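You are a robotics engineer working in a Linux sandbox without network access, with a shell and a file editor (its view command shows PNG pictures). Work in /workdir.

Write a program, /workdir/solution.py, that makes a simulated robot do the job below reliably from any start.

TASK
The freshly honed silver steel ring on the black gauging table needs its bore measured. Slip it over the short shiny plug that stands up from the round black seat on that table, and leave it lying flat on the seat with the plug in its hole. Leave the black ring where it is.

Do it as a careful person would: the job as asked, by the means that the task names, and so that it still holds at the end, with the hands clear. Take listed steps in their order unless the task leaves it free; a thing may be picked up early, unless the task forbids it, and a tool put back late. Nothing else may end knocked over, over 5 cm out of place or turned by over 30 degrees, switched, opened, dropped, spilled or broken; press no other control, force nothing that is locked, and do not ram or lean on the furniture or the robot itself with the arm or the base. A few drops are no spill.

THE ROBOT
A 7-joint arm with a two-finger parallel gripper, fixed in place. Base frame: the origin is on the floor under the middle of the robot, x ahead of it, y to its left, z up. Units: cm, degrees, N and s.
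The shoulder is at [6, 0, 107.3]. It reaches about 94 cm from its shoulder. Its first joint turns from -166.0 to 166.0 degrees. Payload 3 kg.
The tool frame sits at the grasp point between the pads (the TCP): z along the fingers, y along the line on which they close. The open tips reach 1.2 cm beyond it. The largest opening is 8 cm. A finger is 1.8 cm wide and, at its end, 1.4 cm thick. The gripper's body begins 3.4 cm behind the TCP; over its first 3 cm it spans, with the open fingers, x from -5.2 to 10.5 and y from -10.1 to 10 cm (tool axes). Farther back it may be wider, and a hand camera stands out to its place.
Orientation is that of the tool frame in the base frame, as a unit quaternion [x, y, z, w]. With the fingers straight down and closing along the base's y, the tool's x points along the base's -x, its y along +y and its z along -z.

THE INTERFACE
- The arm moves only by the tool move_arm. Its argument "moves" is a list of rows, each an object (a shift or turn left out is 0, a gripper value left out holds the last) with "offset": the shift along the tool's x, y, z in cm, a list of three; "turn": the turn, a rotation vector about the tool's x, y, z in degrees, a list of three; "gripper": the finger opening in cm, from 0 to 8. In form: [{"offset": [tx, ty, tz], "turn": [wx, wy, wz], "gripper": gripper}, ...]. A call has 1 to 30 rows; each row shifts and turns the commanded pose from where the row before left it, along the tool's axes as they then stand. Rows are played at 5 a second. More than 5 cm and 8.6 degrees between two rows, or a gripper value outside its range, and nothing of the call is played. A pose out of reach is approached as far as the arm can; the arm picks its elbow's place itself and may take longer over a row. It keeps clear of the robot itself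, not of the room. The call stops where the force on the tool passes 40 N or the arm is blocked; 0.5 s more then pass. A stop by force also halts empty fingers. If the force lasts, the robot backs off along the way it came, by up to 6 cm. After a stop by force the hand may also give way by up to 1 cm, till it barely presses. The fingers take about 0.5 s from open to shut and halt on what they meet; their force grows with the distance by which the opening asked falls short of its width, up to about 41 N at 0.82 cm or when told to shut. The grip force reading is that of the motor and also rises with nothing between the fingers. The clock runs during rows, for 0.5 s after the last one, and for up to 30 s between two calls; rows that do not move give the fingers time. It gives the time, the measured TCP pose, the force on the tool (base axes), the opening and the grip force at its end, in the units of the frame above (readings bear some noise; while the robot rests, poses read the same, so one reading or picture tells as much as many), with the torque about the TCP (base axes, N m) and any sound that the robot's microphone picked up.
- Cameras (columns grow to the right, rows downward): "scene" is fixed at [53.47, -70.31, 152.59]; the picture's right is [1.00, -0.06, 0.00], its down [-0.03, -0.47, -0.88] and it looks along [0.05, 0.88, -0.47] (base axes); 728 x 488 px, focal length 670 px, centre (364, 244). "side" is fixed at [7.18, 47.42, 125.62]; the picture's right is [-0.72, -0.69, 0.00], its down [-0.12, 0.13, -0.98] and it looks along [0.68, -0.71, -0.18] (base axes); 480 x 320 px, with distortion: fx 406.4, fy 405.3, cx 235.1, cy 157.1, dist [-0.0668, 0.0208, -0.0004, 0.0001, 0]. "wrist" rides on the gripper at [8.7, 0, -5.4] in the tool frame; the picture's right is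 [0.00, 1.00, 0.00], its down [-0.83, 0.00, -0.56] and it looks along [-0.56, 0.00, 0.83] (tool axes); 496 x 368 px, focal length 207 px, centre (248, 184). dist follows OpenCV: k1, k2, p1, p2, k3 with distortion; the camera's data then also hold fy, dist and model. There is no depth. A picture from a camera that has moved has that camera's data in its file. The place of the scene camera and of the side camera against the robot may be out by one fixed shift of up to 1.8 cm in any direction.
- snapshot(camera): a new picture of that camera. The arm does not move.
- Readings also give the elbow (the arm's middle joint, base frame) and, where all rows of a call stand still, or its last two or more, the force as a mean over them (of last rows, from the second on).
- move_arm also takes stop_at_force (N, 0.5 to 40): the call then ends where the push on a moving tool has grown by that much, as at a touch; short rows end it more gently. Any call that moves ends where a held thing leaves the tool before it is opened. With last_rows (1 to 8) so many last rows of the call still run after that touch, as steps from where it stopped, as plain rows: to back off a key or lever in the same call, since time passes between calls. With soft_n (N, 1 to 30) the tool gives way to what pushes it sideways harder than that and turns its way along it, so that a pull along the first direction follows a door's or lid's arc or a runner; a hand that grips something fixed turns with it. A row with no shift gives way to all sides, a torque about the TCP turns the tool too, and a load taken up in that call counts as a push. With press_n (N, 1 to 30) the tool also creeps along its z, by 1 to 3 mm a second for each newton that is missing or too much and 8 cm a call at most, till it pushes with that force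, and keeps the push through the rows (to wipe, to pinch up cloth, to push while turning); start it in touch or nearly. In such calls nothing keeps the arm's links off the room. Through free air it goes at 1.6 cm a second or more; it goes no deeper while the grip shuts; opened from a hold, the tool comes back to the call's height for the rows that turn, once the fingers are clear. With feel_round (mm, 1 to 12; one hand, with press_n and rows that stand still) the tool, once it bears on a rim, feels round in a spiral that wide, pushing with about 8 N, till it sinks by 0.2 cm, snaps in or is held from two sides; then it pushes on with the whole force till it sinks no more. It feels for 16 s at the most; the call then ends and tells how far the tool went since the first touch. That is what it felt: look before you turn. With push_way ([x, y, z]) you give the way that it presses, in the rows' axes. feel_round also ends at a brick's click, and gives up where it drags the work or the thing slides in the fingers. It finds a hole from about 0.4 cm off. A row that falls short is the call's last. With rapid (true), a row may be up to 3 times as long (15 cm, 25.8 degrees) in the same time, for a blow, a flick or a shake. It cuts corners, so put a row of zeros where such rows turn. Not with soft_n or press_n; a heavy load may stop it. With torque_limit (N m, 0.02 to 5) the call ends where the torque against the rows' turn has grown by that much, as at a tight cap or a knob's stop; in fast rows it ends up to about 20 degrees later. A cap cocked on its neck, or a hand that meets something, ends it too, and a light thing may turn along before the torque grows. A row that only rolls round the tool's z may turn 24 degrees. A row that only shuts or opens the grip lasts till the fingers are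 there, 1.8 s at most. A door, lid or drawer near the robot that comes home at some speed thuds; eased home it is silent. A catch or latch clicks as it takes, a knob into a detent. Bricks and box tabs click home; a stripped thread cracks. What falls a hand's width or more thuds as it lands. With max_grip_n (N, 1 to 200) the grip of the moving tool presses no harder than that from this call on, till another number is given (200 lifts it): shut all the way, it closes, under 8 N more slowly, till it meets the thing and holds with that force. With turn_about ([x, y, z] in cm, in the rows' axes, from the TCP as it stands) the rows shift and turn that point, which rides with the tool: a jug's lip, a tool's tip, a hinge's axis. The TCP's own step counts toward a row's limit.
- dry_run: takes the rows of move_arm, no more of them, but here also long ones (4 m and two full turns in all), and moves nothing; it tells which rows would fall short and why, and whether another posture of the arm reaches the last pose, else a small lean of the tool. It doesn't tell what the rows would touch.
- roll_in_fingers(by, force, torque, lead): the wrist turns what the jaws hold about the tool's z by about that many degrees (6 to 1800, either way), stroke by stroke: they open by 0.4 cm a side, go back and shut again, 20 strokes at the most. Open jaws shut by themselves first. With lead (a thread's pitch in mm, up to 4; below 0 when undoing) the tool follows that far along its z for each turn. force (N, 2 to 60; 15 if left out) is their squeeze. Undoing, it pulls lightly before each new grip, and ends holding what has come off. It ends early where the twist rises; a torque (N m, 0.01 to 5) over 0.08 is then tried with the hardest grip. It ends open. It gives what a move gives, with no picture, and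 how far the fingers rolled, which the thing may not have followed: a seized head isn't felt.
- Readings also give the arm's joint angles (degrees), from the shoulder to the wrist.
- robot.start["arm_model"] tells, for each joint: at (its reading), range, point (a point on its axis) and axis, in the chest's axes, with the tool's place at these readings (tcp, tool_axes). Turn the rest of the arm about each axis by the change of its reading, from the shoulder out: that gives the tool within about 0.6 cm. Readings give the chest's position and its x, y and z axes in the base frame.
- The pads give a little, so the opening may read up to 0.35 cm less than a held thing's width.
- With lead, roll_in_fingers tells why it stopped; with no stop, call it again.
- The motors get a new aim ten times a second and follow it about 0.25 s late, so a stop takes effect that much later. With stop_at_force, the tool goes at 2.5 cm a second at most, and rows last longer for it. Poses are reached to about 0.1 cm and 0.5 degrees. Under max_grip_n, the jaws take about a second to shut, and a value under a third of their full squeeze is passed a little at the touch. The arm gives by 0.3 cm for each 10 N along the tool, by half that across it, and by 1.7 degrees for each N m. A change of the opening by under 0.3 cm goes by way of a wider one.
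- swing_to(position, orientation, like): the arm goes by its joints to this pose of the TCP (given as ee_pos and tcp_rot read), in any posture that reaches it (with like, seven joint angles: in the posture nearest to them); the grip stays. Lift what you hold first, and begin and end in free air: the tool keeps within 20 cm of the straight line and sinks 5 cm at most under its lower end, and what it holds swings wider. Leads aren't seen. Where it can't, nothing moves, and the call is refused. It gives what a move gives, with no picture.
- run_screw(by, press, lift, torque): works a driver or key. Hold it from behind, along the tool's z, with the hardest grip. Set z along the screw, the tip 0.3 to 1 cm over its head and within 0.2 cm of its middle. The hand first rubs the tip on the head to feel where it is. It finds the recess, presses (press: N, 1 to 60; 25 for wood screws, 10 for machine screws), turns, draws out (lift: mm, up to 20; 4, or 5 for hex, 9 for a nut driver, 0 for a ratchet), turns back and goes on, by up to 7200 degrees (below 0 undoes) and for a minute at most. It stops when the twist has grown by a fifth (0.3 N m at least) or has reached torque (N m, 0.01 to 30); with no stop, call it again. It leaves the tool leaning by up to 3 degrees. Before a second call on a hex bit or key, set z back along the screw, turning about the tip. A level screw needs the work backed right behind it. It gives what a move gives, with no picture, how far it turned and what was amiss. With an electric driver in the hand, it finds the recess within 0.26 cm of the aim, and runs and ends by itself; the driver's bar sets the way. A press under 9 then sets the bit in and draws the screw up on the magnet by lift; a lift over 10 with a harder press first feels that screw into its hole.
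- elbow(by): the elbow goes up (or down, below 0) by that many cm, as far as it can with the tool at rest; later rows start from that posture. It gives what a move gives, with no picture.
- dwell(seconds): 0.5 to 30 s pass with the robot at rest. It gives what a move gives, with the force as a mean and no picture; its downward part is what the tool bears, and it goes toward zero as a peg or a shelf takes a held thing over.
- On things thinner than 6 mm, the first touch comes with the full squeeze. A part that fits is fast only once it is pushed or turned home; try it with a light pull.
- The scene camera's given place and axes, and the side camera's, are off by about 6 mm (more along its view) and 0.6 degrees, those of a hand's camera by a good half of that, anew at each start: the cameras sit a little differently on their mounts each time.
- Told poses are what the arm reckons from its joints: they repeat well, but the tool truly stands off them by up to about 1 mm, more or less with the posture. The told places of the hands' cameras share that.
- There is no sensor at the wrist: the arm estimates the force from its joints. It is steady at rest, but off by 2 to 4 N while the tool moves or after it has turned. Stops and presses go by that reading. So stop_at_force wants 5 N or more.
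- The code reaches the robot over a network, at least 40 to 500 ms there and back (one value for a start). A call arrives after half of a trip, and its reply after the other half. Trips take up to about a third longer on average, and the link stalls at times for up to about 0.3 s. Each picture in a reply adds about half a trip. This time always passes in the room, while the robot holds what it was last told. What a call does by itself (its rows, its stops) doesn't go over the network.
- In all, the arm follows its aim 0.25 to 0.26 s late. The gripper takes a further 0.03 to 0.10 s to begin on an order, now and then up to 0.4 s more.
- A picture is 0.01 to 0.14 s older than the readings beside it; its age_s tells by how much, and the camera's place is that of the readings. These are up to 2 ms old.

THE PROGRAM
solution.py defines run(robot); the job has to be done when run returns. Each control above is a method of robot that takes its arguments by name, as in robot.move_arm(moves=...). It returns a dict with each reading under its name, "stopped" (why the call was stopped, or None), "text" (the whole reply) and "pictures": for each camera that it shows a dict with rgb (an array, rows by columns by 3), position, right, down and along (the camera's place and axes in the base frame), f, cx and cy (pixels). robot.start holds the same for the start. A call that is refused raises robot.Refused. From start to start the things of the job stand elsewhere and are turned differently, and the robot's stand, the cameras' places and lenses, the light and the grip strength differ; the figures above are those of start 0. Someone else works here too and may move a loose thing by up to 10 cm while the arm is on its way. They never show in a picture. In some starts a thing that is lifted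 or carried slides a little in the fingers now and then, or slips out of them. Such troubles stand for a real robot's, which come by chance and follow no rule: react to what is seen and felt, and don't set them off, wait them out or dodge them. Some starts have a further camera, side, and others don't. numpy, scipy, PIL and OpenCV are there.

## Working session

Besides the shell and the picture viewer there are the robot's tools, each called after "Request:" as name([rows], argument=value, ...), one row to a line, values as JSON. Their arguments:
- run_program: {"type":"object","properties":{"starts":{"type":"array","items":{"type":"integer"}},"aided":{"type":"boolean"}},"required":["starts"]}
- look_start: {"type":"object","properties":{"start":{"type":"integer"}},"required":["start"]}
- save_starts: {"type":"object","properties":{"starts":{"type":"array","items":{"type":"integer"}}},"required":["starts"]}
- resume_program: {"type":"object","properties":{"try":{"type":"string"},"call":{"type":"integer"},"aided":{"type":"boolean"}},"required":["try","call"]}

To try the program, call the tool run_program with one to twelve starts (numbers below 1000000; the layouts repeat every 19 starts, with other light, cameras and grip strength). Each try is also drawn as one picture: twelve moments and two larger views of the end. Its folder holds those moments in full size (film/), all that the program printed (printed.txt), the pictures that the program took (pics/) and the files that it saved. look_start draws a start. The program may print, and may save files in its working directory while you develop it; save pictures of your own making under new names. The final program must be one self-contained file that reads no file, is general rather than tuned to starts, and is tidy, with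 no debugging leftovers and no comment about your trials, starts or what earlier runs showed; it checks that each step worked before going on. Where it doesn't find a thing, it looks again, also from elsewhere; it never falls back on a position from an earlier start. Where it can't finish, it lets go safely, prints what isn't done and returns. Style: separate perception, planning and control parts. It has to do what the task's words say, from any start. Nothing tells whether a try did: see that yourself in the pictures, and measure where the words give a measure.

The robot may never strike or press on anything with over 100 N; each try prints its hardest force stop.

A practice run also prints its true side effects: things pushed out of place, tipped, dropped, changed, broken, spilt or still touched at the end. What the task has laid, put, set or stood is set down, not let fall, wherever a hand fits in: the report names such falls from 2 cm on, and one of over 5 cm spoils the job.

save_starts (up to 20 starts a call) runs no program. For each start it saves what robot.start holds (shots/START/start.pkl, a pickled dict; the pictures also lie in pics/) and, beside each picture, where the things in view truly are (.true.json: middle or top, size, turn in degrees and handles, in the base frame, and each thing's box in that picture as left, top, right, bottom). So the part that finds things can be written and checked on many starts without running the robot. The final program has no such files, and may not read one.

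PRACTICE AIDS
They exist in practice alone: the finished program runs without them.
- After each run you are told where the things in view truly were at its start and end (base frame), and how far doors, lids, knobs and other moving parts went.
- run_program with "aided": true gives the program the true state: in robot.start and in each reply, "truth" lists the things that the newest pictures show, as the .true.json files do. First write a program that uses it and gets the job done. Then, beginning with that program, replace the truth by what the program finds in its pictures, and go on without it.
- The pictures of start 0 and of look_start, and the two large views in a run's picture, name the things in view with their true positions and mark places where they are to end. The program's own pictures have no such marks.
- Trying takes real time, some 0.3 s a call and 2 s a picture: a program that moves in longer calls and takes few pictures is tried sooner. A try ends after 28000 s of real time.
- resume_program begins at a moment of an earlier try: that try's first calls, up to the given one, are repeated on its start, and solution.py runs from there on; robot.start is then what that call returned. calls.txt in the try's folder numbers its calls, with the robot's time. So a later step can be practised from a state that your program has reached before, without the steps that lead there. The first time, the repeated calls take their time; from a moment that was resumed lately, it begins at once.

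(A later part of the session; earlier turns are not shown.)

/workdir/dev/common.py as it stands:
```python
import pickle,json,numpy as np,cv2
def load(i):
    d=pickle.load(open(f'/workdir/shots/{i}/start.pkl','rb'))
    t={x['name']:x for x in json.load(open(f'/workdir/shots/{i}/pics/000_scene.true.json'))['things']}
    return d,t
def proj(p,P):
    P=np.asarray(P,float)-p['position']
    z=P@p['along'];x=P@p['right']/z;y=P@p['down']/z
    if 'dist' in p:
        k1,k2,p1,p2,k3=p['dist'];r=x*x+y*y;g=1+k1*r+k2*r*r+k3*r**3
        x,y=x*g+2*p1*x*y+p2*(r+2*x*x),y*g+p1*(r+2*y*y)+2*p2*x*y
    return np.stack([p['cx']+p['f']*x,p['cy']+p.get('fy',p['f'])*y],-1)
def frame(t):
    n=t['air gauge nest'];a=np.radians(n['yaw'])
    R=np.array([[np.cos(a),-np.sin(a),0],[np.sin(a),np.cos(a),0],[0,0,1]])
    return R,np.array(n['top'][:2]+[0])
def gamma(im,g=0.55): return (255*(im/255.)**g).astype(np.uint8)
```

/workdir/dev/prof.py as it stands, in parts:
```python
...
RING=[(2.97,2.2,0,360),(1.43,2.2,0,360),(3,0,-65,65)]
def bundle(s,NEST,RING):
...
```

View /tmp/a.png

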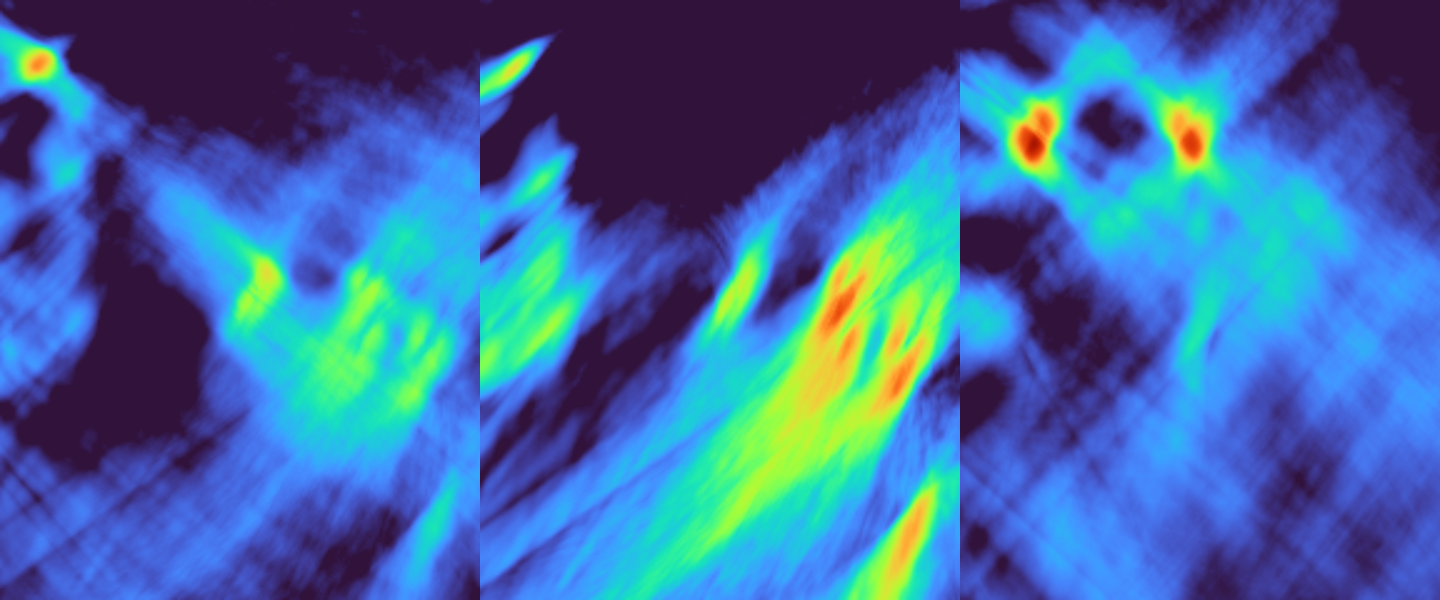

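```bash
cd /workdir/dev; cat > wire.py <<'E'
from prof import *
import sys
# table frame: origin under plug at table top
BOX={'table':(-8.2,60,-29,52,-2,0),
'over':(6.3,40,2.0,18,19,23.5),
'block':(6.3,11,5,18,3,7.5),
'step':(7,30,-22,2,0,7),
'step2':(11,30,-17,0,11,15),
'body':(10,40,2,44,0,18),
'buttons':(-4.8,3.2,-27,-11,0,3.6),
'yellow':(-4.8,-1.8,18.8,21.8,16,20.5),
'arm':(-4.3,-2.3,21.8,31,17.5,20),
'post':(-4.5,-2,31,33.5,0,21),
'foot':(-6,-.5,29.5,35,0,.6)}
exec(open('boxes.py').read())
def draw(p,t,s=2):
    R,o=frame(t);R=R@Rot.from_euler('z',22,degrees=True).as_matrix();o=o+[0,0,95.5]
    im=cv2.resize(gamma(p['rgb'],.5),None,fx=s,fy=s,interpolation=cv2.INTER_CUBIC)
    for b in BOX.values():
        C=np.array([[b[i],b[2+j],b[4+k]] for i in(0,1) for j in(0,1) for k in(0,1)])@R.T+o
        for a in range(8):
            for e in(1,2,4):
                if not a&e:
                    P=np.linspace(C[a],C[a|e],40);P=P[(P-p['position'])@p['along']>3]
                    if len(P)>1: cv2.polylines(im,[(proj(p,P)*s).astype(np.int32)],False,(255,60,60),1)
    return im
if __name__=='__main__':
    L,n,r=bundle(3,[(1.05,3.0,0,360)],RING);t=load(3)[1]
    T=[draw(L[k],t)[::-1,::-1] for k in(0,1,4,8)]
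    Image.fromarray(np.vstack([np.hstack(T[:2]),np.hstack(T[2:])])).save('/tmp/a.png')
    T=[]
    for i in (15,14,12,5):
        d,t=load(i);p=dict(d['pictures']['scene']);b=t['honed ring']['box'];sh=(proj(p,t['honed ring']['centre'])-[(b[0]+b[2])/2,(b[1]+b[3])/2])
        p['cx']-=sh[0];p['cy']-=sh[1];T.append(draw(p,t,1.3))
    Image.fromarray(np.vstack([np.hstack(T[:2]),np.hstack(T[2:])])).save('/tmp/b.png')
E
touch boxes.py; python3 wire.py
```

```text
3 [ 0.58  0.   -0.03 -0.03 -0.1  -0.63]
```

View /tmp/a.png

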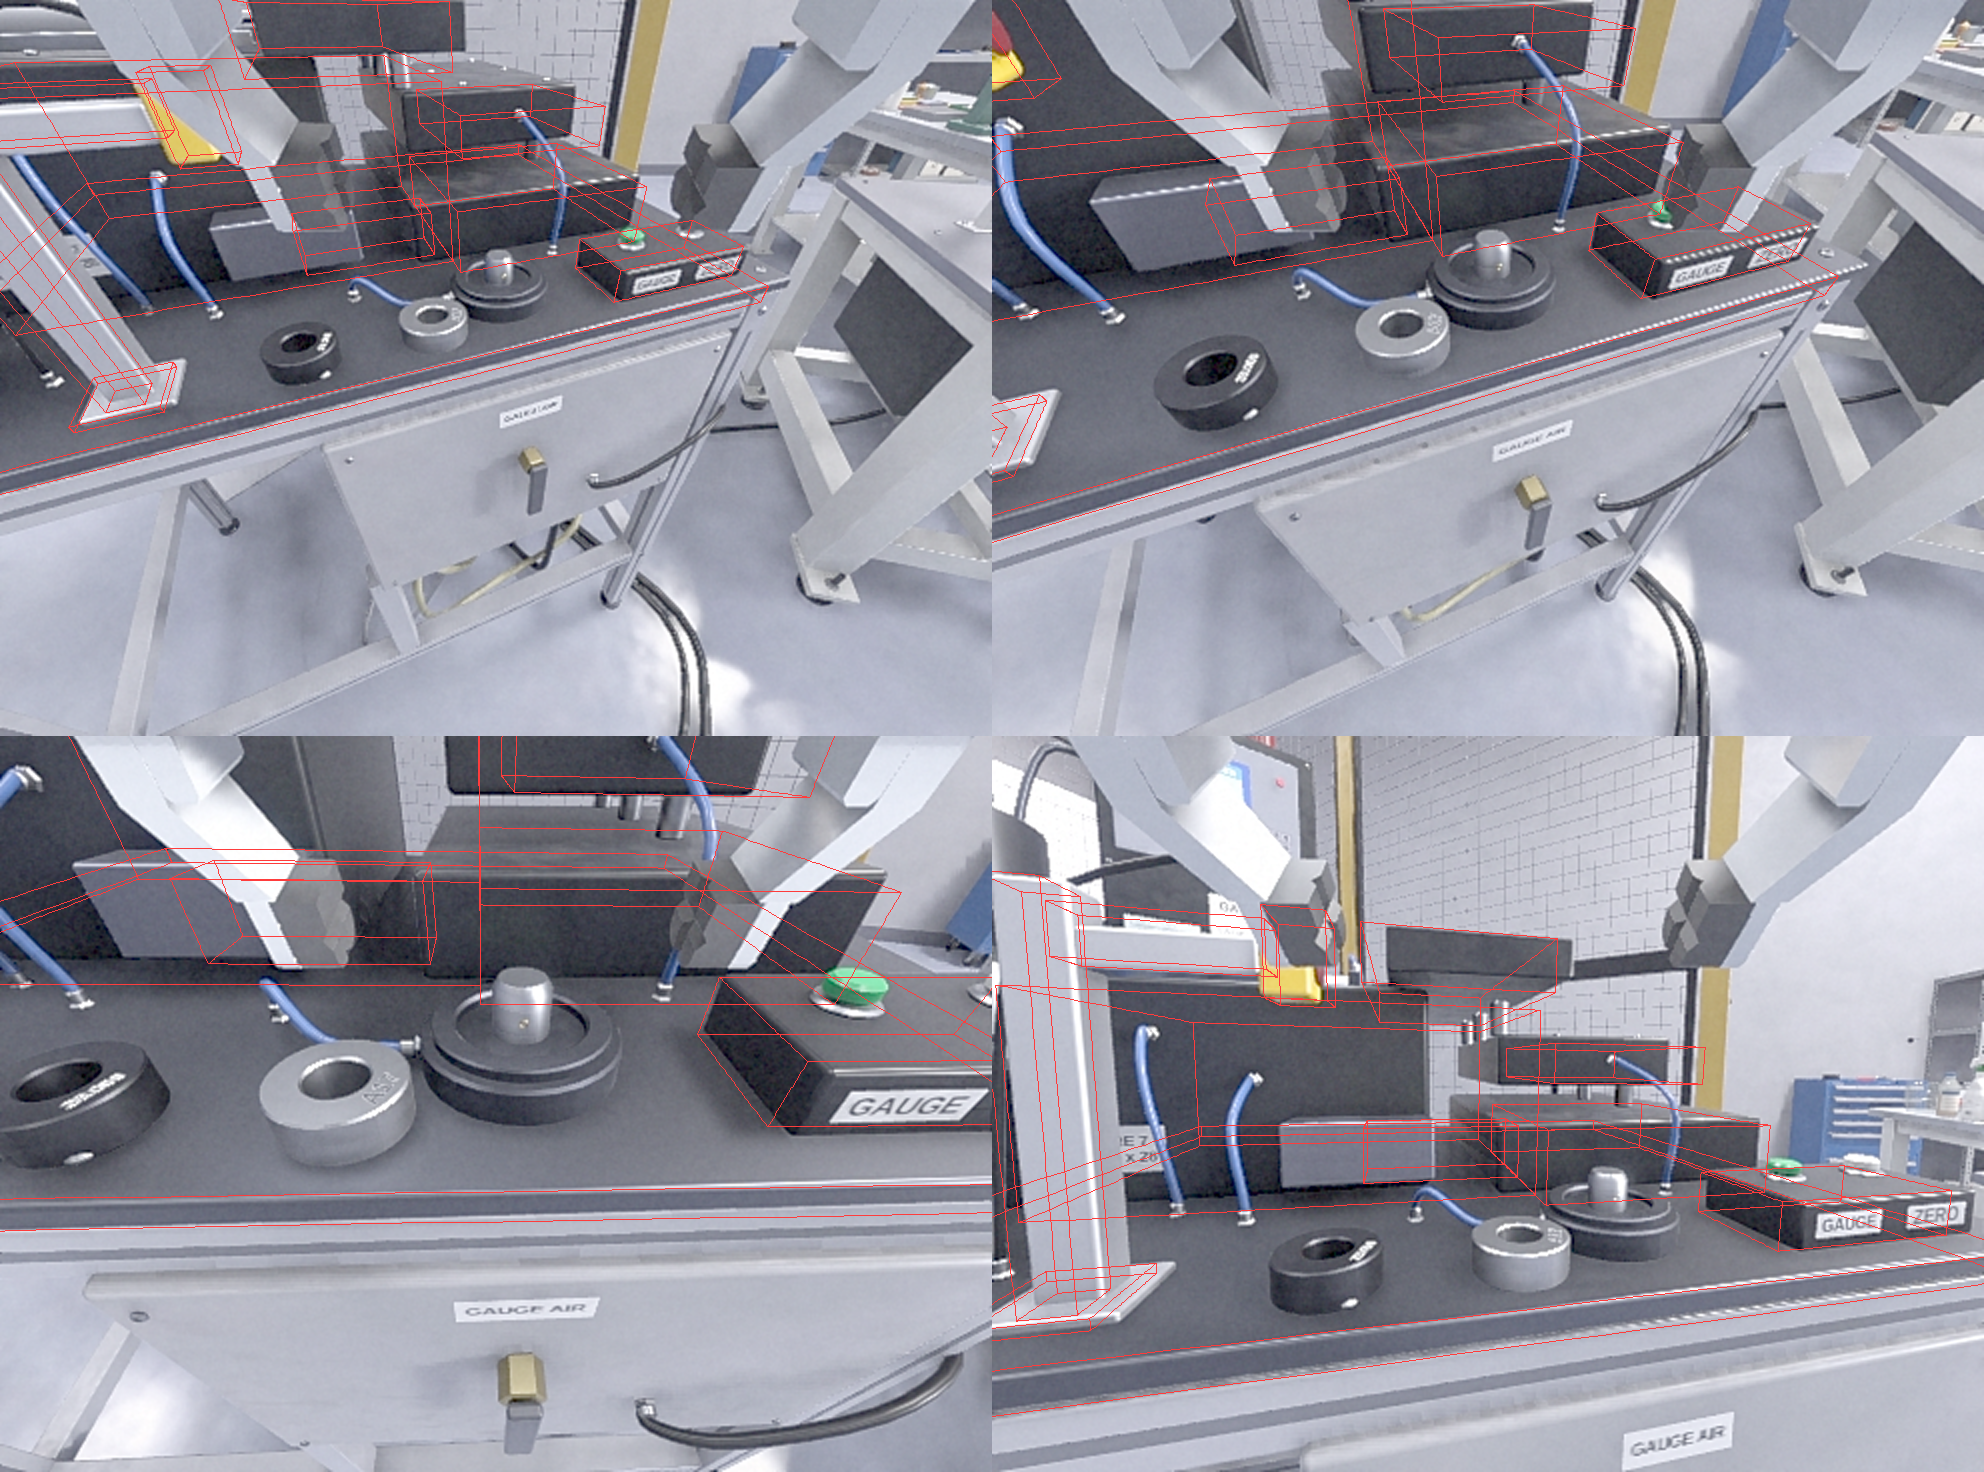

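View /tmp/b.png

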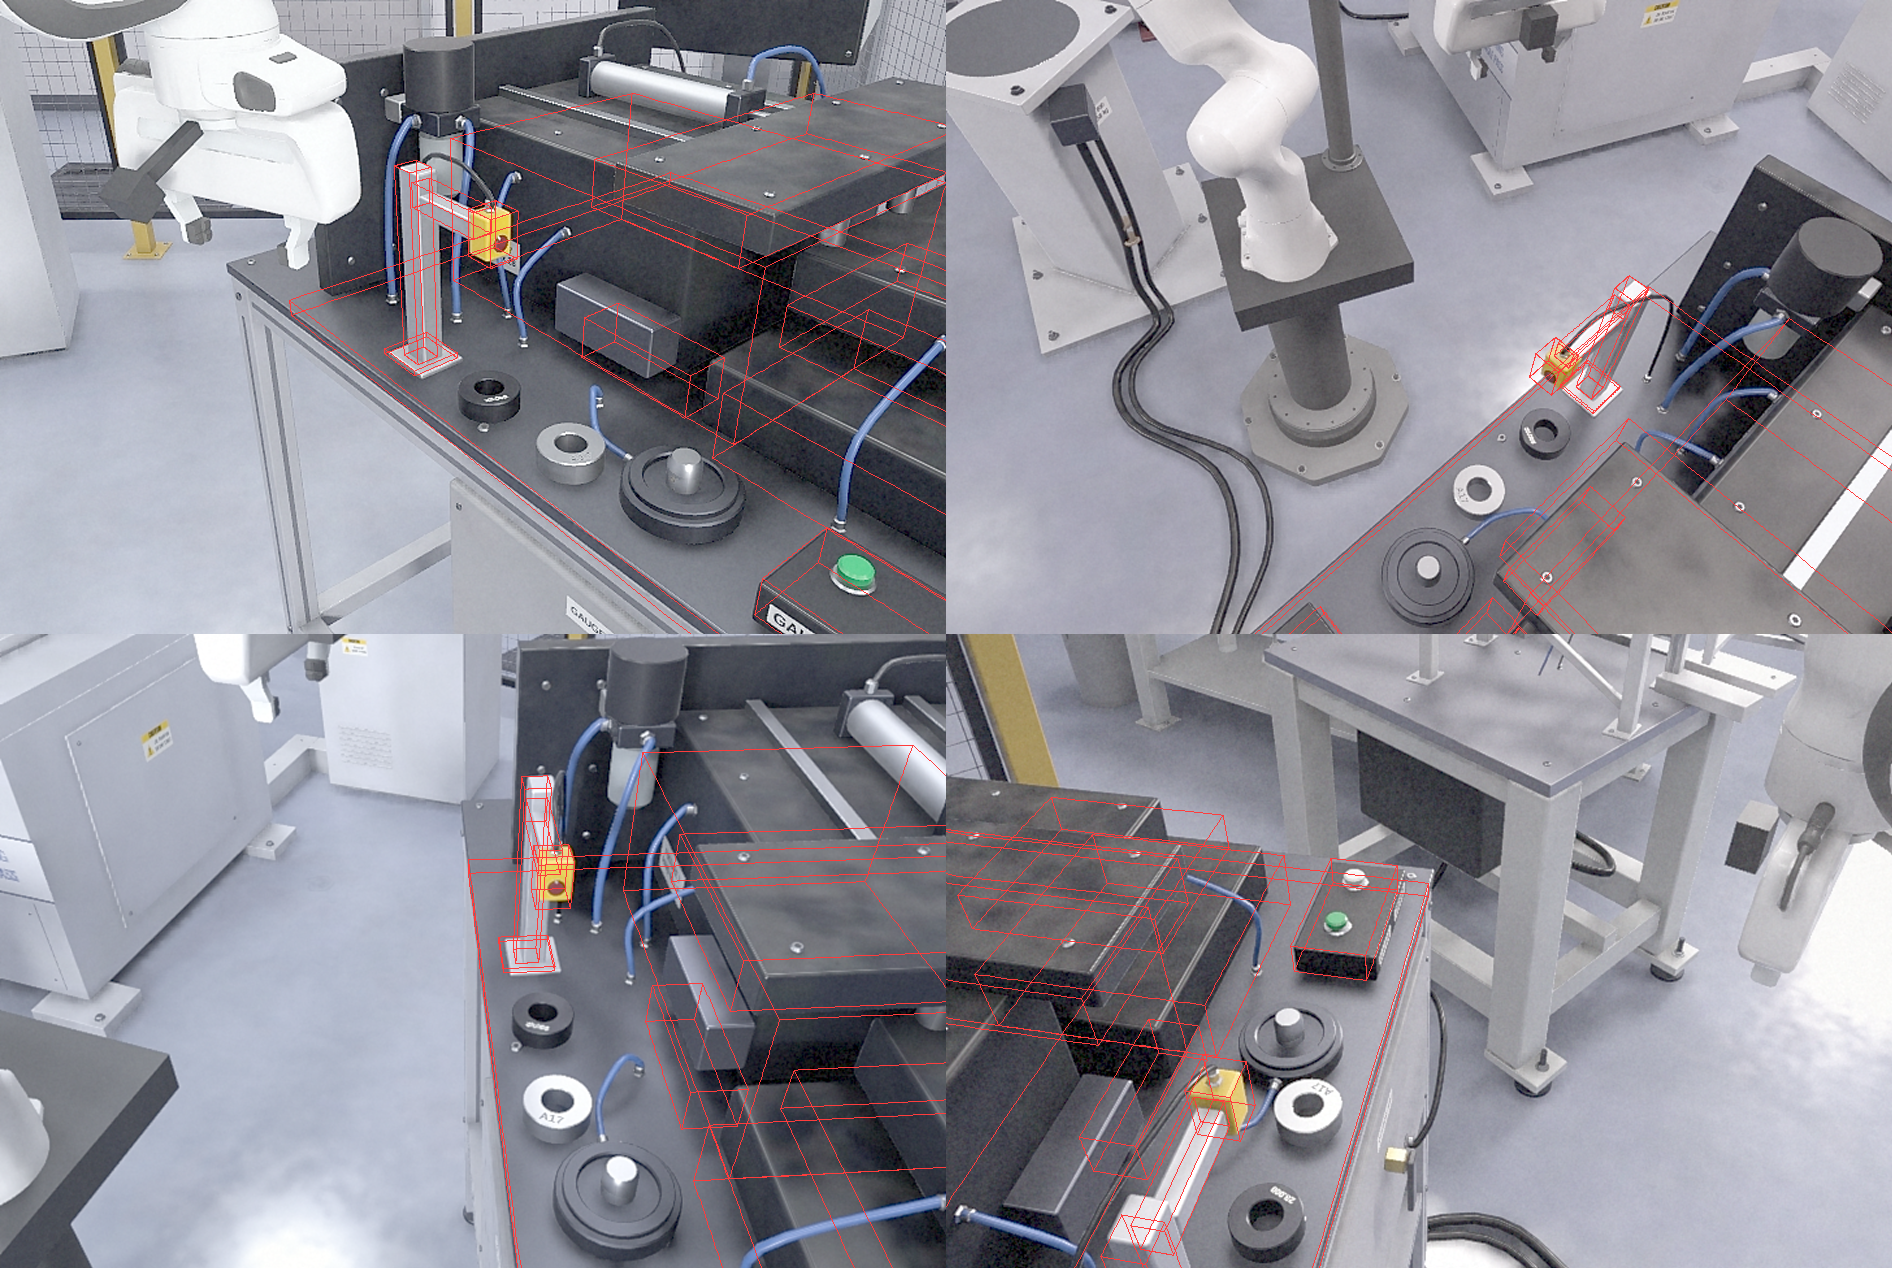

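```bash
cd /workdir/dev; cat > tri2.py <<'E'
from prof import *
L,n,r=bundle(3,[(1.05,3.0,0,360)],RING);t=load(3)[1]
R,o=frame(t);R=R@Rot.from_euler('z',22,degrees=True).as_matrix();o=o+[0,0,95.5]
def tri(pts):
    A=np.zeros((3,3));b=np.zeros(3);Z=[]
    for x,y in pts:
        p=L[[0,1,4,8][(x>=992)+2*(y>=736)]];u=496-(x%992)/2;v=368-(y%736)/2
        d=p['along']+p['right']*(u-p['cx'])/p['f']+p['down']*(v-p['cy'])/p['f'];d=R.T@d/np.linalg.norm(d);c=R.T@(p['position']-o)
        M=np.eye(3)-np.outer(d,d);A+=M;b+=M@c;Z.append((M,c))
    X=np.linalg.solve(A,b);return X.round(1),[round(float(np.linalg.norm(M@(X-c))),1) for M,c in Z]
for k,p in {'over br':[(466,50),(1572,975)],'over bl':[(258,53),(1387,978)],'step tl':[(410,180),(1385,157),(413,873),(1490,1123)],'step tr':[(637,175),(1663,127),(887,873),(1758,1123)],
'block tl':[(212,222),(1091,200),(74,869),(1281,1124)],'block bl':[(228,277),(1132,269),(122,953),(1282,1186)],'block br':[(360,260),(1312,238),(1433,1183)],'step2 br':[(572,135),(1592,45),(757,792),(1665,1077)],'step2 bl':[(406,150),(1370,92),(447,793),(1500,1084)],
'yellow':[(219,158),(1022,80),(1320,1000)],'hose apex':[(358,281),(1299,272),(265,985),(1428,1190)],'hose end':[(354,298),(1302,294),(278,1017),(1416,1217)],'hose fit':[(447,297),(1422,295),(402,1047)],'green':[(632,235),(1660,207),(856,982),(1784,1163)],
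'hose2 foot':[(553,250),(1559,229),(662,996),(1665,1190)],'hose3 foot':[(214,314),(1114,317),(80,1001),(1246,1219)],'hose3 top':[(158,177),(1010,128),(20,780),(1256,1078)],'hose2 top':[(521,114),(1520,40),(660,742),(1611,1059)],'bolt':[(322,372),(1251,412),(78,1157),(1350,1302)]}.items(): print(k,*tri(p))
E
python3 tri2.py
```

```text
3 [ 0.58  0.   -0.03 -0.03 -0.1  -0.63]
over br [ 5.9  0.8 20.5] [0.1, 0.1]
over bl [10.4 16.5 20.2] [0.3, 0.3]
step tl [12.2  5.8  7.5] [1.6, 0.9, 0.9, 0.7]
step tr [ 10.2 -23.    7.2] [0.2, 0.7, 0.3, 0.6]
block tl [ 9.3 24.8  7.7] [0.5, 0.1, 0.4, 0.1]
block bl [ 9.6 25.3  2.4] [0.3, 0.1, 0.1, 0.4]
block br [11.2 12.3  1.5] [0.2, 0.2, 0.4]
step2 br [ 18.6 -17.9  11.5] [0.8, 1.4, 0.7, 0.1]
step2 bl [18.   4.3 10.6] [0.3, 0.2, 0.1, 0.4]
yellow [-3.1 19.6 16.2] [0.3, 0.2, 0.2]
hose apex [ 2.9 13.4  3.3] [0.1, 0.3, 0.1, 0.3]
hose end [ 4.4 14.1  0.6] [0.2, 0.1, 0.1, 0.2]
hose fit [-0.8  5.8  1.9] [0.0, 0.1, 0.1]
green [ -1.7 -13.9   5.6] [0.1, 0.6, 0.1, 0.3]
hose2 foot [ 5.9 -9.3  1.3] [0.2, 0.2, 0.1, 0.1]
hose3 foot [ 6.6 27.1  0.5] [0.2, 0.0, 0.0, 0.1]
hose3 top [12.6 27.8 11.3] [0.2, 0.1, 0.2, 0.2]
hose2 top [ 18.5 -10.1  13.5] [0.1, 0.1, 0.1, 0.2]
bolt [-6.4 17.9  0.5] [0.3, 0.1, 0.1, 0.2]
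```

```bash
mkdir -p /workdir/parts; cd /workdir/parts; cat > p0_head.py <<'E'
"""Slip the honed silver ring over the plug of the air gauge and leave it on the seat.

Lengths are in cm, angles in degrees. The station frame has its origin on the
table top under the plug, u into the table, v to the left along its front edge.
"""
from dataclasses import dataclass, replace

import cv2
import numpy as np
from scipy.ndimage import map_coordinates, maximum_filter
from scipy.optimize import least_squares
from scipy.spatial.transform import Rotation

# ----------------------------------------------------------------------------
# Dimensions of the parts and of the gauging station
# ----------------------------------------------------------------------------

UP = np.array([0.0, 0.0, 1.0])
TABLE_HEIGHT = 95.5     # nominal; only seeds the search, the hand camera measures it
RING_RADIUS, BORE_RADIUS, RING_HEIGHT = 3.0, 1.4, 2.2
SEAT_RADIUS, SEAT_FLOOR, SEAT_RIM = 5.0, 2.0, 2.7
PLUG_RADIUS, PLUG_TOP = 1.36, 5.0
GREEN_BUTTON = np.array([-0.8, -15.0, 4.9])
YELLOW_SENSOR = np.array([-3.2, 20.3, 18.3])
TABLE_FRONT = -8.3

# Fixed parts of the station as boxes: u, v and z ranges.
FIXTURES = np.array([
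    [6.0, 60, 0.5, 18, 19.3, 24],       # overhanging plate
    [9.5, 60, -23, 6, 0, 7.5],          # lower step
    [16, 60, -19, 5, 0, 16],            # upper step
    [8.8, 13, 12, 25.5, 0, 7.7],        # valve block
    [12, 60, 11, 60, 0, 20],            # machine body
    [-5.0, 3.2, -27, -11, 0, 3.8],      # button box
    [-2.3, 0.7, -24.5, -13.5, 0, 5.3],  # buttons
    [-4.8, -1.5, 18.8, 22, 15.8, 21],   # sensor
    [-4.5, -1.5, 20, 33, 17, 25],       # its arm and cable
    [-4.6, -1.6, 30.5, 33.6, 0, 21.5],  # post
    [-6.0, 0.0, 29, 35, 0, 0.6],        # its foot
    [5.4, 18, -10.2, -8.8, 0, 13],      # hoses at the back
    [6.0, 13, 26.5, 28.3, 0, 12],
])
# The hose that feeds the seat, as a line of points.
HOSE = np.array([[-0.7, 5.2, 1.5], [-0.7, 6.5, 1.7], [-0.5, 8.0, 1.9], [-0.1, 9.5, 2.2], [0.7, 11.0, 2.7],
                 [1.8, 12.3, 3.1], [2.9, 13.4, 3.3], [4.0, 14.0, 2.3], [4.4, 14.1, 0.8]])


class Unfinished(Exception):
    """The job cannot be carried on; the message says why."""


def unit(vector):
    return vector / np.linalg.norm(vector, axis=-1, keepdims=True)


def turn_about(axis, degrees):
    return Rotation.from_rotvec(np.asarray(axis, float) * degrees, degrees=True).as_matrix()


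def angle_between(a, b):
    return float(np.degrees(np.arccos(np.clip(unit(a) @ unit(b), -1, 1))))


def bearing(vector):
    return float(np.degrees(np.arctan2(vector[1], vector[0])))


@dataclass(frozen=True, eq=False)
class Pose:
    """A frame: its origin and its axes (columns), in the frame above it."""
    origin: np.ndarray
    axes: np.ndarray

    def outward(self, points):
        return np.asarray(points, float) @ self.axes.T + self.origin

    def inward(self, points):
        return (np.asarray(points, float) - self.origin) @ self.axes

    def shifted(self, shift):
        return Pose(self.origin + shift, self.axes)

    def turn_to(self, other):
        """Rotation vector, about the own axes, that leads to the other frame's axes."""
        return Rotation.from_matrix(self.axes.T @ other.axes).as_rotvec(degrees=True)

    def towards(self, other, share):
        return Pose(self.origin + share * (other.origin - self.origin),
                    self.axes @ turn_about(self.turn_to(other), share))


@dataclass(frozen=True, eq=False)
class Part:
    """A round part: its reference point (a ring's middle, the seat's foot) and its axis."""
    centre: np.ndarray
    axis: np.ndarray

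    @property
    def tilt(self):
        return angle_between(self.axis, UP)

    def inside(self, frame):
        return Part(frame.inward(self.centre), self.axis @ frame.axes)

    def outside(self, frame):
        return Part(frame.outward(self.centre), frame.axes @ self.axis)


E
cat > p2_planning.py <<'E'
# ----------------------------------------------------------------------------
# Planning
# ----------------------------------------------------------------------------

SHOULDER = np.array([6.0, 0.0, 107.3])
WRIST_REACH = 70.3          # shoulder to wrist, with the elbow still bent
FINGERS_DOWN = np.diag([-1.0, 1.0, -1.0])
OPEN = 8.0
PAD_DEPTH = 0.6             # from the TCP to the middle of the pads' contact
TIP_GAP = 0.8               # finger tips above the ring's underside, to clear the seat's rim
CARRY_GAP = 1.0             # ring's underside above the plug while it is carried
GOOD_CLEARANCE = 1.5


def tool_axes(heading, lean):
    """Fingers down, then tipped by `lean` to point along `heading`."""
    return turn_about(UP, heading) @ turn_about([0, -1, 0], lean) @ FINGERS_DOWN


def wrist_frame(pose):
    """Centre of the wrist, its axis and the way to the elbow, for the elbow-up posture."""
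    outwards = unit((pose.origin - SHOULDER) * [1, 1, 0])
    elbow = SHOULDER + 22 * outwards + 24 * UP
    along = pose.axes[:, 2]
    on_axis = pose.origin - 20.7 * along
    back = elbow - on_axis
    back = unit(back - (back @ along) * along)
    centre = on_axis + 8.8 * back
    return centre, np.cross(back, along), unit(elbow - centre)


def reach_left(pose):
    return WRIST_REACH - np.linalg.norm(wrist_frame(pose)[0] - SHOULDER)


def finger_spheres(opening):
    """The fingers as spheres in the tool frame: x, y, z, radius."""
    spheres = [(x, opening / 2 + y, z, 0.3) for x in (-0.6, 0.0, 0.6)
               for y, z in ((0.3, 0.9), (1.1, 0.9), (0.3, 0.0), (1.1, 0.0), (1.2, -1.0), (1.8, -2.0), (2.3, -3.0))]
    return np.array(spheres + [(x, -y, z, r) for x, y, z, r in spheres])


HAND_SPHERES = np.array(
    [(0, y, -5.5, 2.1) for y in np.arange(-8, 8.1, 1.6)]            # palm
    + [(0, y, -7.8, 2.9) for y in np.arange(-7.4, 7.5, 1.85)]
    + [(-3.6, y, z, 1.7) for y in (-1.5, 1.5) for z in (-5.5, -8)]  # box on the palm
    + [(8.7, 0, -5.4, 2.3), (6.3, 0, -8, 1.2), (4.2, 0, -10.5, 1.2)]  # camera and bracket
    + [(0, 0, z, 4.7) for z in (-12.5, -15.5, -18.5, -21.5, -25)]   # last joint
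    + [(0, -6.5, -13, 3.2)])


def body_spheres(pose):
    """Hand, wrist and forearm as spheres in the base frame."""
    centre, left, to_elbow = wrist_frame(pose)
    arm = [(centre, 5.5), (centre + 4 * left, 5.2), (centre + 8 * left, 5.2),
           (centre + 7.5 * left + 7 * to_elbow, 4.5), (centre + 5 * left + 14 * to_elbow, 4.5),
           (centre + 22 * to_elbow, 6.0)]
    points = np.vstack([pose.outward(HAND_SPHERES[:, :3]), [point for point, _ in arm]])
    return points, np.r_[HAND_SPHERES[:, 3], [radius for _, radius in arm]]


def box_distance(points, boxes):
    low, high = boxes[:, 0::2], boxes[:, 1::2]
    beyond = np.maximum(low - points[:, None], points[:, None] - high)
    return (np.linalg.norm(np.maximum(beyond, 0), axis=2) + np.minimum(beyond.max(2), 0)).min(1)


def cylinder_distance(points, centre, axis, radius, height):
    offset = points - centre
    axial = offset @ axis
    beyond = np.stack([np.linalg.norm(offset - np.outer(axial, axis), axis=1) - radius,
                       np.abs(axial) - height / 2], 1)
    return np.linalg.norm(np.maximum(beyond, 0), axis=1) + np.minimum(beyond.max(1), 0)


class Planner:
    """Chooses poses and routes that keep the arm off the station and the rings."""

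    def __init__(self, station, rings=()):
        self.station = station
        self.rings = list(rings)
        self.heading = bearing(station.axes[:, 0])

    def pose(self, place, heading, lean):
        """Tool pose from a place and a heading in the station frame."""
        return Pose(self.station.outward(place), tool_axes(self.heading + heading, lean))

    def _distance(self, points):
        local = self.station.inward(points)
        distances = [box_distance(local, FIXTURES),
                     cylinder_distance(local, UP * SEAT_RIM / 2, UP, SEAT_RADIUS, SEAT_RIM),
                     cylinder_distance(local, UP * PLUG_TOP / 2, UP, PLUG_RADIUS, PLUG_TOP)]
        distances += [cylinder_distance(points, ring.centre, ring.axis, RING_RADIUS, RING_HEIGHT)
                      for ring in self.rings]
        return np.min(distances, axis=0)

    def _hose_distance(self, points):
        return np.linalg.norm(self.station.inward(points)[:, None] - HOSE, axis=2).min(1) - 0.35

    def finger_clearance(self, pose, opening=OPEN):
        """Room round the fingers; the hose yields, so a brush with it counts for little."""
        spheres = finger_spheres(opening)
        points = pose.outward(spheres[:, :3])
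        return min((self._distance(points) - spheres[:, 3]).min(),
                   0.45 + 0.5 * (self._hose_distance(points) - spheres[:, 3]).min())

    def body_clearance(self, pose):
        points, radii = body_spheres(pose)
        table = box_distance(self.station.inward(points), np.array([[TABLE_FRONT, 60, -31, 62, -90, 0]]))
        return (np.min([self._distance(points), self._hose_distance(points), table], axis=0) - radii).min()

    def clearance(self, pose, opening=OPEN):
        return min(self.finger_clearance(pose, opening), self.body_clearance(pose))

    def path_clearance(self, poses, opening=OPEN):
        least = np.inf
        for a, b in zip(poses, poses[1:]):
            steps = 1 + int(max(np.linalg.norm(b.origin - a.origin) / 1.0, np.linalg.norm(a.turn_to(b)) / 5))
            least = min(least, *(self.clearance(a.towards(b, k / steps), opening) for k in range(steps + 1)))
        return least

    def route(self, start, goal, opening=OPEN):
        """Waypoints to the goal: straight if there is room, else by the free air before the table."""
        wanted = min(GOOD_CLEARANCE, self.clearance(start, opening), self.clearance(goal, opening)) - 0.2
        back = -self.station.axes[:, 0]
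        options = [[goal]]
        for shift in (2 * UP, 6 * back, 6 * back + 2 * UP, 12 * back, 12 * back + 2 * UP, 20 * back):
            options += [[goal.shifted(shift), goal], [start.shifted(shift), goal],
                        [start.shifted(shift), goal.shifted(shift), goal]]
        rated = []
        for option in options:
            rated.append(self.path_clearance([start] + option, opening))
            if rated[-1] >= wanted:
                return option
        if max(rated) < min(wanted, 0.3):
            raise Unfinished("there is no clear way for the hand")
        return options[int(np.argmax(rated))]

    def viewpoint(self, place, heading, lean):
        """The asked pose, drawn back from the table until it is clear and within reach."""
        pose = self.pose(place, heading, lean)
        for _ in range(30):
            if reach_left(pose) > 0 and self.clearance(pose) > GOOD_CLEARANCE:
                break
            pose = pose.shifted(-self.station.axes[:, 0])
        return pose

    @staticmethod
    def grasp_pose(ring, axes):
        """Tool pose that pinches the ring's upper part across its middle."""
        slant = np.radians(angle_between(axes[:, 2], -ring.axis))
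        tips = 1.2 * np.cos(slant) + 0.9 * np.sin(slant)
        height = TIP_GAP + tips - PAD_DEPTH * np.cos(slant) - RING_HEIGHT / 2
        return Pose(ring.centre + height * ring.axis - PAD_DEPTH * axes[:, 2], axes)

    def over_plug(self, held, axes, gap):
        """Tool pose that brings the held ring's underside `gap` above the top of the plug."""
        return Pose(self.station.outward(UP * (PLUG_TOP + gap + RING_HEIGHT / 2)) - axes @ held.centre, axes)

    def placing(self, held, near):
        """Tool axes that hold the ring level over the plug, turned for room and reach; and their merit."""
        axis = near @ held.axis
        level = turn_about(unit(np.cross(axis, UP) + 1e-12), angle_between(axis, UP)) @ near
        best = (-np.inf, level)
        for turn in np.arange(-60, 61, 10):
            axes = turn_about(UP, turn) @ level
            high, low = (self.over_plug(held, axes, gap) for gap in (CARRY_GAP, SEAT_FLOOR - PLUG_TOP))
            room = min(self.body_clearance(high), self.body_clearance(low), 1 + reach_left(high))
            merit = min(room, 2.5) - abs(turn) / 100
            if merit > best[0]:
                best = (merit, axes)
        return best[1], best[0]

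    def grasp(self, ring):
        """The best grasp of the ring that also lets it be put on the plug."""
        tipped = turn_about(unit(np.cross(UP, ring.axis) + 1e-12), ring.tilt)
        rated = []
        for lean in (10, 15, 20, 25):
            usual = self.grasp_pose(Part(self.station.origin, UP), tool_axes(self.heading - 20, lean))
            placing = self.placing(Part(self.station.origin, UP).inside(usual), usual.axes)[1]
            for heading in np.arange(-80, 61, 5):
                pose = self.grasp_pose(ring, tipped @ tool_axes(self.heading + heading, lean))
                above = pose.shifted(UP * self.lift_for(ring))
                fingers = min(self.finger_clearance(pose.towards(above, share)) for share in (0, 0.2))
                body = min(self.body_clearance(pose.towards(above, share)) for share in (0, 0.5, 1))
                room = min(2 * fingers, body, 1 + reach_left(above), placing)
                merit = min(room, 2.0) - abs(heading + 20) / 200 - abs(lean - 15) / 50
                rated.append((merit, room, pose))
        _, room, pose = max(rated, key=lambda entry: entry[0])
        return pose, room

    def lift_for(self, ring):
        """How far the ring has to rise to pass over the plug."""
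        height = self.station.inward(ring.centre)[2]
        return max(PLUG_TOP + CARRY_GAP + RING_HEIGHT / 2 - height, 2.0)


E
cat > p3_control.py <<'E'
# ----------------------------------------------------------------------------
# Control
# ----------------------------------------------------------------------------

class Arm:
    """Straight moves of the tool, the gripper and the latest readings."""

    def __init__(self, robot):
        self.robot = robot
        self.reading = robot.start
        self.aim = self.pose

    @property
    def pose(self):
        return Pose(np.array(self.reading["ee_pos"], float), Rotation.from_quat(self.reading["tcp_rot"]).as_matrix())

    @property
    def opening(self):
        return self.reading["opening"]

    @property
    def force(self):
        return np.array(self.reading["ft_force"], float)

    def play(self, rows, **options):
        self.reading = self.robot.move_arm(moves=rows, **options)
        return self.reading["stopped"]

    def move(self, waypoints, step=3.5, **options):
        """Go through the waypoints in straight lines; returns why the arm stopped early, if it did."""
        rows, here = [], self.aim
        for goal in waypoints:
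            turn = here.turn_to(goal)
            count = 1 + int(max(np.linalg.norm(goal.origin - here.origin) / step, np.linalg.norm(turn) / (2 * step)))
            for k in range(count):
                offset = (goal.origin - here.origin) @ here.towards(goal, k / count).axes / count
                rows.append({"offset": offset.tolist(), "turn": (turn / count).tolist()})
            here = goal
        rows.append({})
        for first in range(0, len(rows), 30):
            stopped = self.play(rows[first:first + 30], **options)
            if stopped:
                self.aim = self.pose
                return stopped
        self.aim = here
        return None

    def grip(self, opening):
        self.play([{"gripper": opening}, {}, {}])


E
cat > dbg_aided.py <<'E'
import pickle
def run(robot):
    LOG=[]
    def truth(r):
        return {t['name']:t for t in r['truth']}
    arm=Arm(robot)
    def say(tag,st=None):
        r=arm.reading
        print(tag,'t',r['time'],'stop',st,'err',(arm.pose.origin-arm.aim.origin).round(2),arm.aim.turn_to(arm.pose).round(2),'F',r['ft_force'],'open',r['opening'],r['grasp_force'])
    def snap(tag,cam='wrist'):
        r=robot.snapshot(camera=cam);LOG.append(dict(tag=tag,pic=r['pictures'][cam],cam=cam,reading={k:v for k,v in arm.reading.items() if k!='pictures'},truth=truth(r)));return truth(r)
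    T=truth(robot.start);n=T['air gauge nest']
    station=Pose(np.array(n['top'])-UP*2,turn_about(UP,n['yaw']+22))
    pl=Planner(station)
    try:
        for k,v in enumerate([((-22,-2,18),-20,10),((-7,3,12),-50,15),((-13,3,10),-10,35),((-6,2,11),35,15),((-5,3,12),-15,0)]):
            g=pl.viewpoint(*v);st=arm.move([g] if k==0 else pl.route(arm.aim,g));say(f'view{k} {station.inward(g.origin).round(1)}',st);T.update(snap(f'view{k}'))
        ring=Part(np.array(T['honed ring']['centre']),UP)
        pl.rings=[Part(np.array(T['master ring']['centre']),UP)] if 'master ring' in T else []
        g,room=pl.grasp(ring);print('grasp',station.inward(ring.centre).round(1),'room',room,'heading',bearing(-g.axes[:,0])-pl.heading,'lean',angle_between(g.axes[:,2],-UP))
        above=g.shifted(UP*pl.lift_for(ring))
        say('above',arm.move(pl.route(arm.aim,above)));T=snap('above');print(T['honed ring'])
        say('down',arm.move([g],step=1.5,stop_at_force=10));snap('down')
        arm.grip(0);say('grip');print(snap('grip')['honed ring'])
        say('lift',arm.move([above],step=1.5));T=snap('lift');print(T['honed ring'])
        held=Part(np.array(T['honed ring']['centre']),np.array(g.axes.T@UP)@arm.pose.axes.T).inside(arm.pose)
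        print('held',held)
        axes,m=pl.placing(held,arm.aim.axes)
        hov=pl.over_plug(held,axes,CARRY_GAP)
        say('near',arm.move([arm.aim.towards(hov,.5)],step=1.5));T=snap('near');print(T['honed ring'])
        say('hover',arm.move([hov],step=1.5));T=snap('hover');print(T['honed ring'])
        say('insert',arm.move([pl.over_plug(held,axes,-3.5)],step=.5,stop_at_force=8));print(arm.reading['text']);T=snap('insert');print(T['honed ring'],station.inward(arm.pose.outward(held.centre)))
        arm.grip(8);say('open');snap('open')
        say('up',arm.move([arm.aim.shifted(UP*5)],step=1.5));snap('up')
        say('away',arm.move([pl.viewpoint((-10,0,12),-20,15)]));print(snap('away')['honed ring'])
    finally:
        pickle.dump(LOG,open('log.pkl','wb'))
E
cat p0_head.py p2_planning.py p3_control.py dbg_aided.py > ../solution.py; cd ..; python3 -c "
from solution import *
import time
for r,rob in [((-6.7,4.2),(86.1,1.4)),((-6.6,8.8),(76.1,1.4)),((-6.4,11.4),(86.1,1.4)),((-6.6,5.2),(87.9,-7.8)),((-10,16),(87.9,-7.8)),((-3,13),(87.9,-7.8))]:
    st=Pose(np.array([*rob,95.5]),turn_about(UP,22));ring=Part(st.origin+[*r,1.1],UP)
    pl=Planner(st,[Part(ring.centre+[-4,10.5,0],UP)]);t=time.time();g,room=pl.grasp(ring)
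    a,m=pl.placing(ring.inside(g),g.axes)
    print(r,rob,round(room,2),round(bearing(-g.axes[:,0])-22),round(angle_between(g.axes[:,2],-UP)),round(pl.finger_clearance(g),2),round(pl.body_clearance(g),2),'place',round(bearing(-a[:,0])-22),round(m,2),time.time()-t,wrist_frame(g)[1].round(2))
"
```

```text
(-6.7, 4.2) (86.1, 1.4) 2.0 -30 15 1.06 3.35 place -30 2.41 0.4223043918609619 [ 0.12 -0.99  0.07]
(-6.6, 8.8) (76.1, 1.4) 1.3 60 15 0.65 1.62 place 10 1.91 0.39388561248779297 [-0.06 -0.96 -0.26]
(-6.4, 11.4) (86.1, 1.4) 1.49 50 15 0.76 2.61 place 10 2.01 0.41259169578552246 [ 0.01 -0.97 -0.25]
(-6.6, 5.2) (87.9, -7.8) 1.36 -40 15 0.76 2.85 place -30 1.49 0.4098026752471924 [ 0.02 -1.    0.09]
(-10, 16) (87.9, -7.8) -1.74 60 25 1.23 0.92 place 10 1.82 0.4301309585571289 [-0.18 -0.89 -0.42]
(-3, 13) (87.9, -7.8) 0.16 45 25 2.02 0.66 place 15 2.02 0.40076327323913574 [-0.19 -0.89 -0.42]
```

```bash
cd /workdir/parts; sed -i 's/np.cross(back, along), unit/np.cross(along, back), unit/' p2_planning.py; cat p0_head.py p2_planning.py p3_control.py dbg_aided.py > ../solution.py; cd ..; cat > dev/tplan.py <<'E'
import sys;sys.path.insert(0,'/workdir')
from solution import *
import time
for r,rob in [((-6.7,4.2),(86.1,1.4)),((-6.6,8.8),(76.1,1.4)),((-6.6,7.4),(76.1,1.4)),((-6.4,11.4),(86.1,1.4)),((-6.6,5.2),(87.9,-7.8)),((-10,16),(87.9,-7.8)),((-10,16),(76,1.4)),((-3,13),(87.9,-7.8))]:
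    st=Pose(np.array([*rob,95.5]),turn_about(UP,22));ring=Part(st.origin+[*r,1.1],UP)
    pl=Planner(st,[Part(ring.centre+[-4,10.5,0],UP)]);t=time.time();g,room=pl.grasp(ring)
    a,m=pl.placing(ring.inside(g),g.axes)
    print(r,rob,round(room,2),round(bearing(-g.axes[:,0])-22),round(angle_between(g.axes[:,2],-UP)),round(pl.finger_clearance(g),2),round(pl.body_clearance(g),2),'place',round(bearing(-a[:,0])-22),round(m,2),time.time()-t,wrist_frame(g)[1].round(2))
E
python3 dev/tplan.py
```

```text
(-6.7, 4.2) (86.1, 1.4) 2.0 -30 15 1.06 3.35 place -30 2.41 0.3802828788757324 [-0.12  0.99 -0.07]
(-6.6, 8.8) (76.1, 1.4) 1.3 60 15 0.65 1.39 place 10 1.91 0.3782768249511719 [0.06 0.96 0.26]
(-6.6, 7.4) (76.1, 1.4) 1.07 -45 10 0.78 2.48 place -25 2.25 0.38187479972839355 [-0.22  0.97 -0.1 ]
(-6.4, 11.4) (86.1, 1.4) 1.48 50 20 0.75 1.5 place 20 2.06 0.39321255683898926 [0.05 0.94 0.33]
(-6.6, 5.2) (87.9, -7.8) 1.36 -40 15 0.76 2.85 place -20 1.35 0.391676664352417 [-0.02  1.   -0.09]
(-10, 16) (87.9, -7.8) -1.74 60 25 1.23 0.92 place 10 1.82 0.3993189334869385 [0.18 0.89 0.42]
(-10, 16) (76, 1.4) -1.74 60 25 1.23 0.92 place 20 1.92 0.389911413192749 [0.11 0.9  0.42]
(-3, 13) (87.9, -7.8) -0.77 -15 20 0.36 -0.77 place -15 2.36 0.38929080963134766 [-0.05  1.    0.03]
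```

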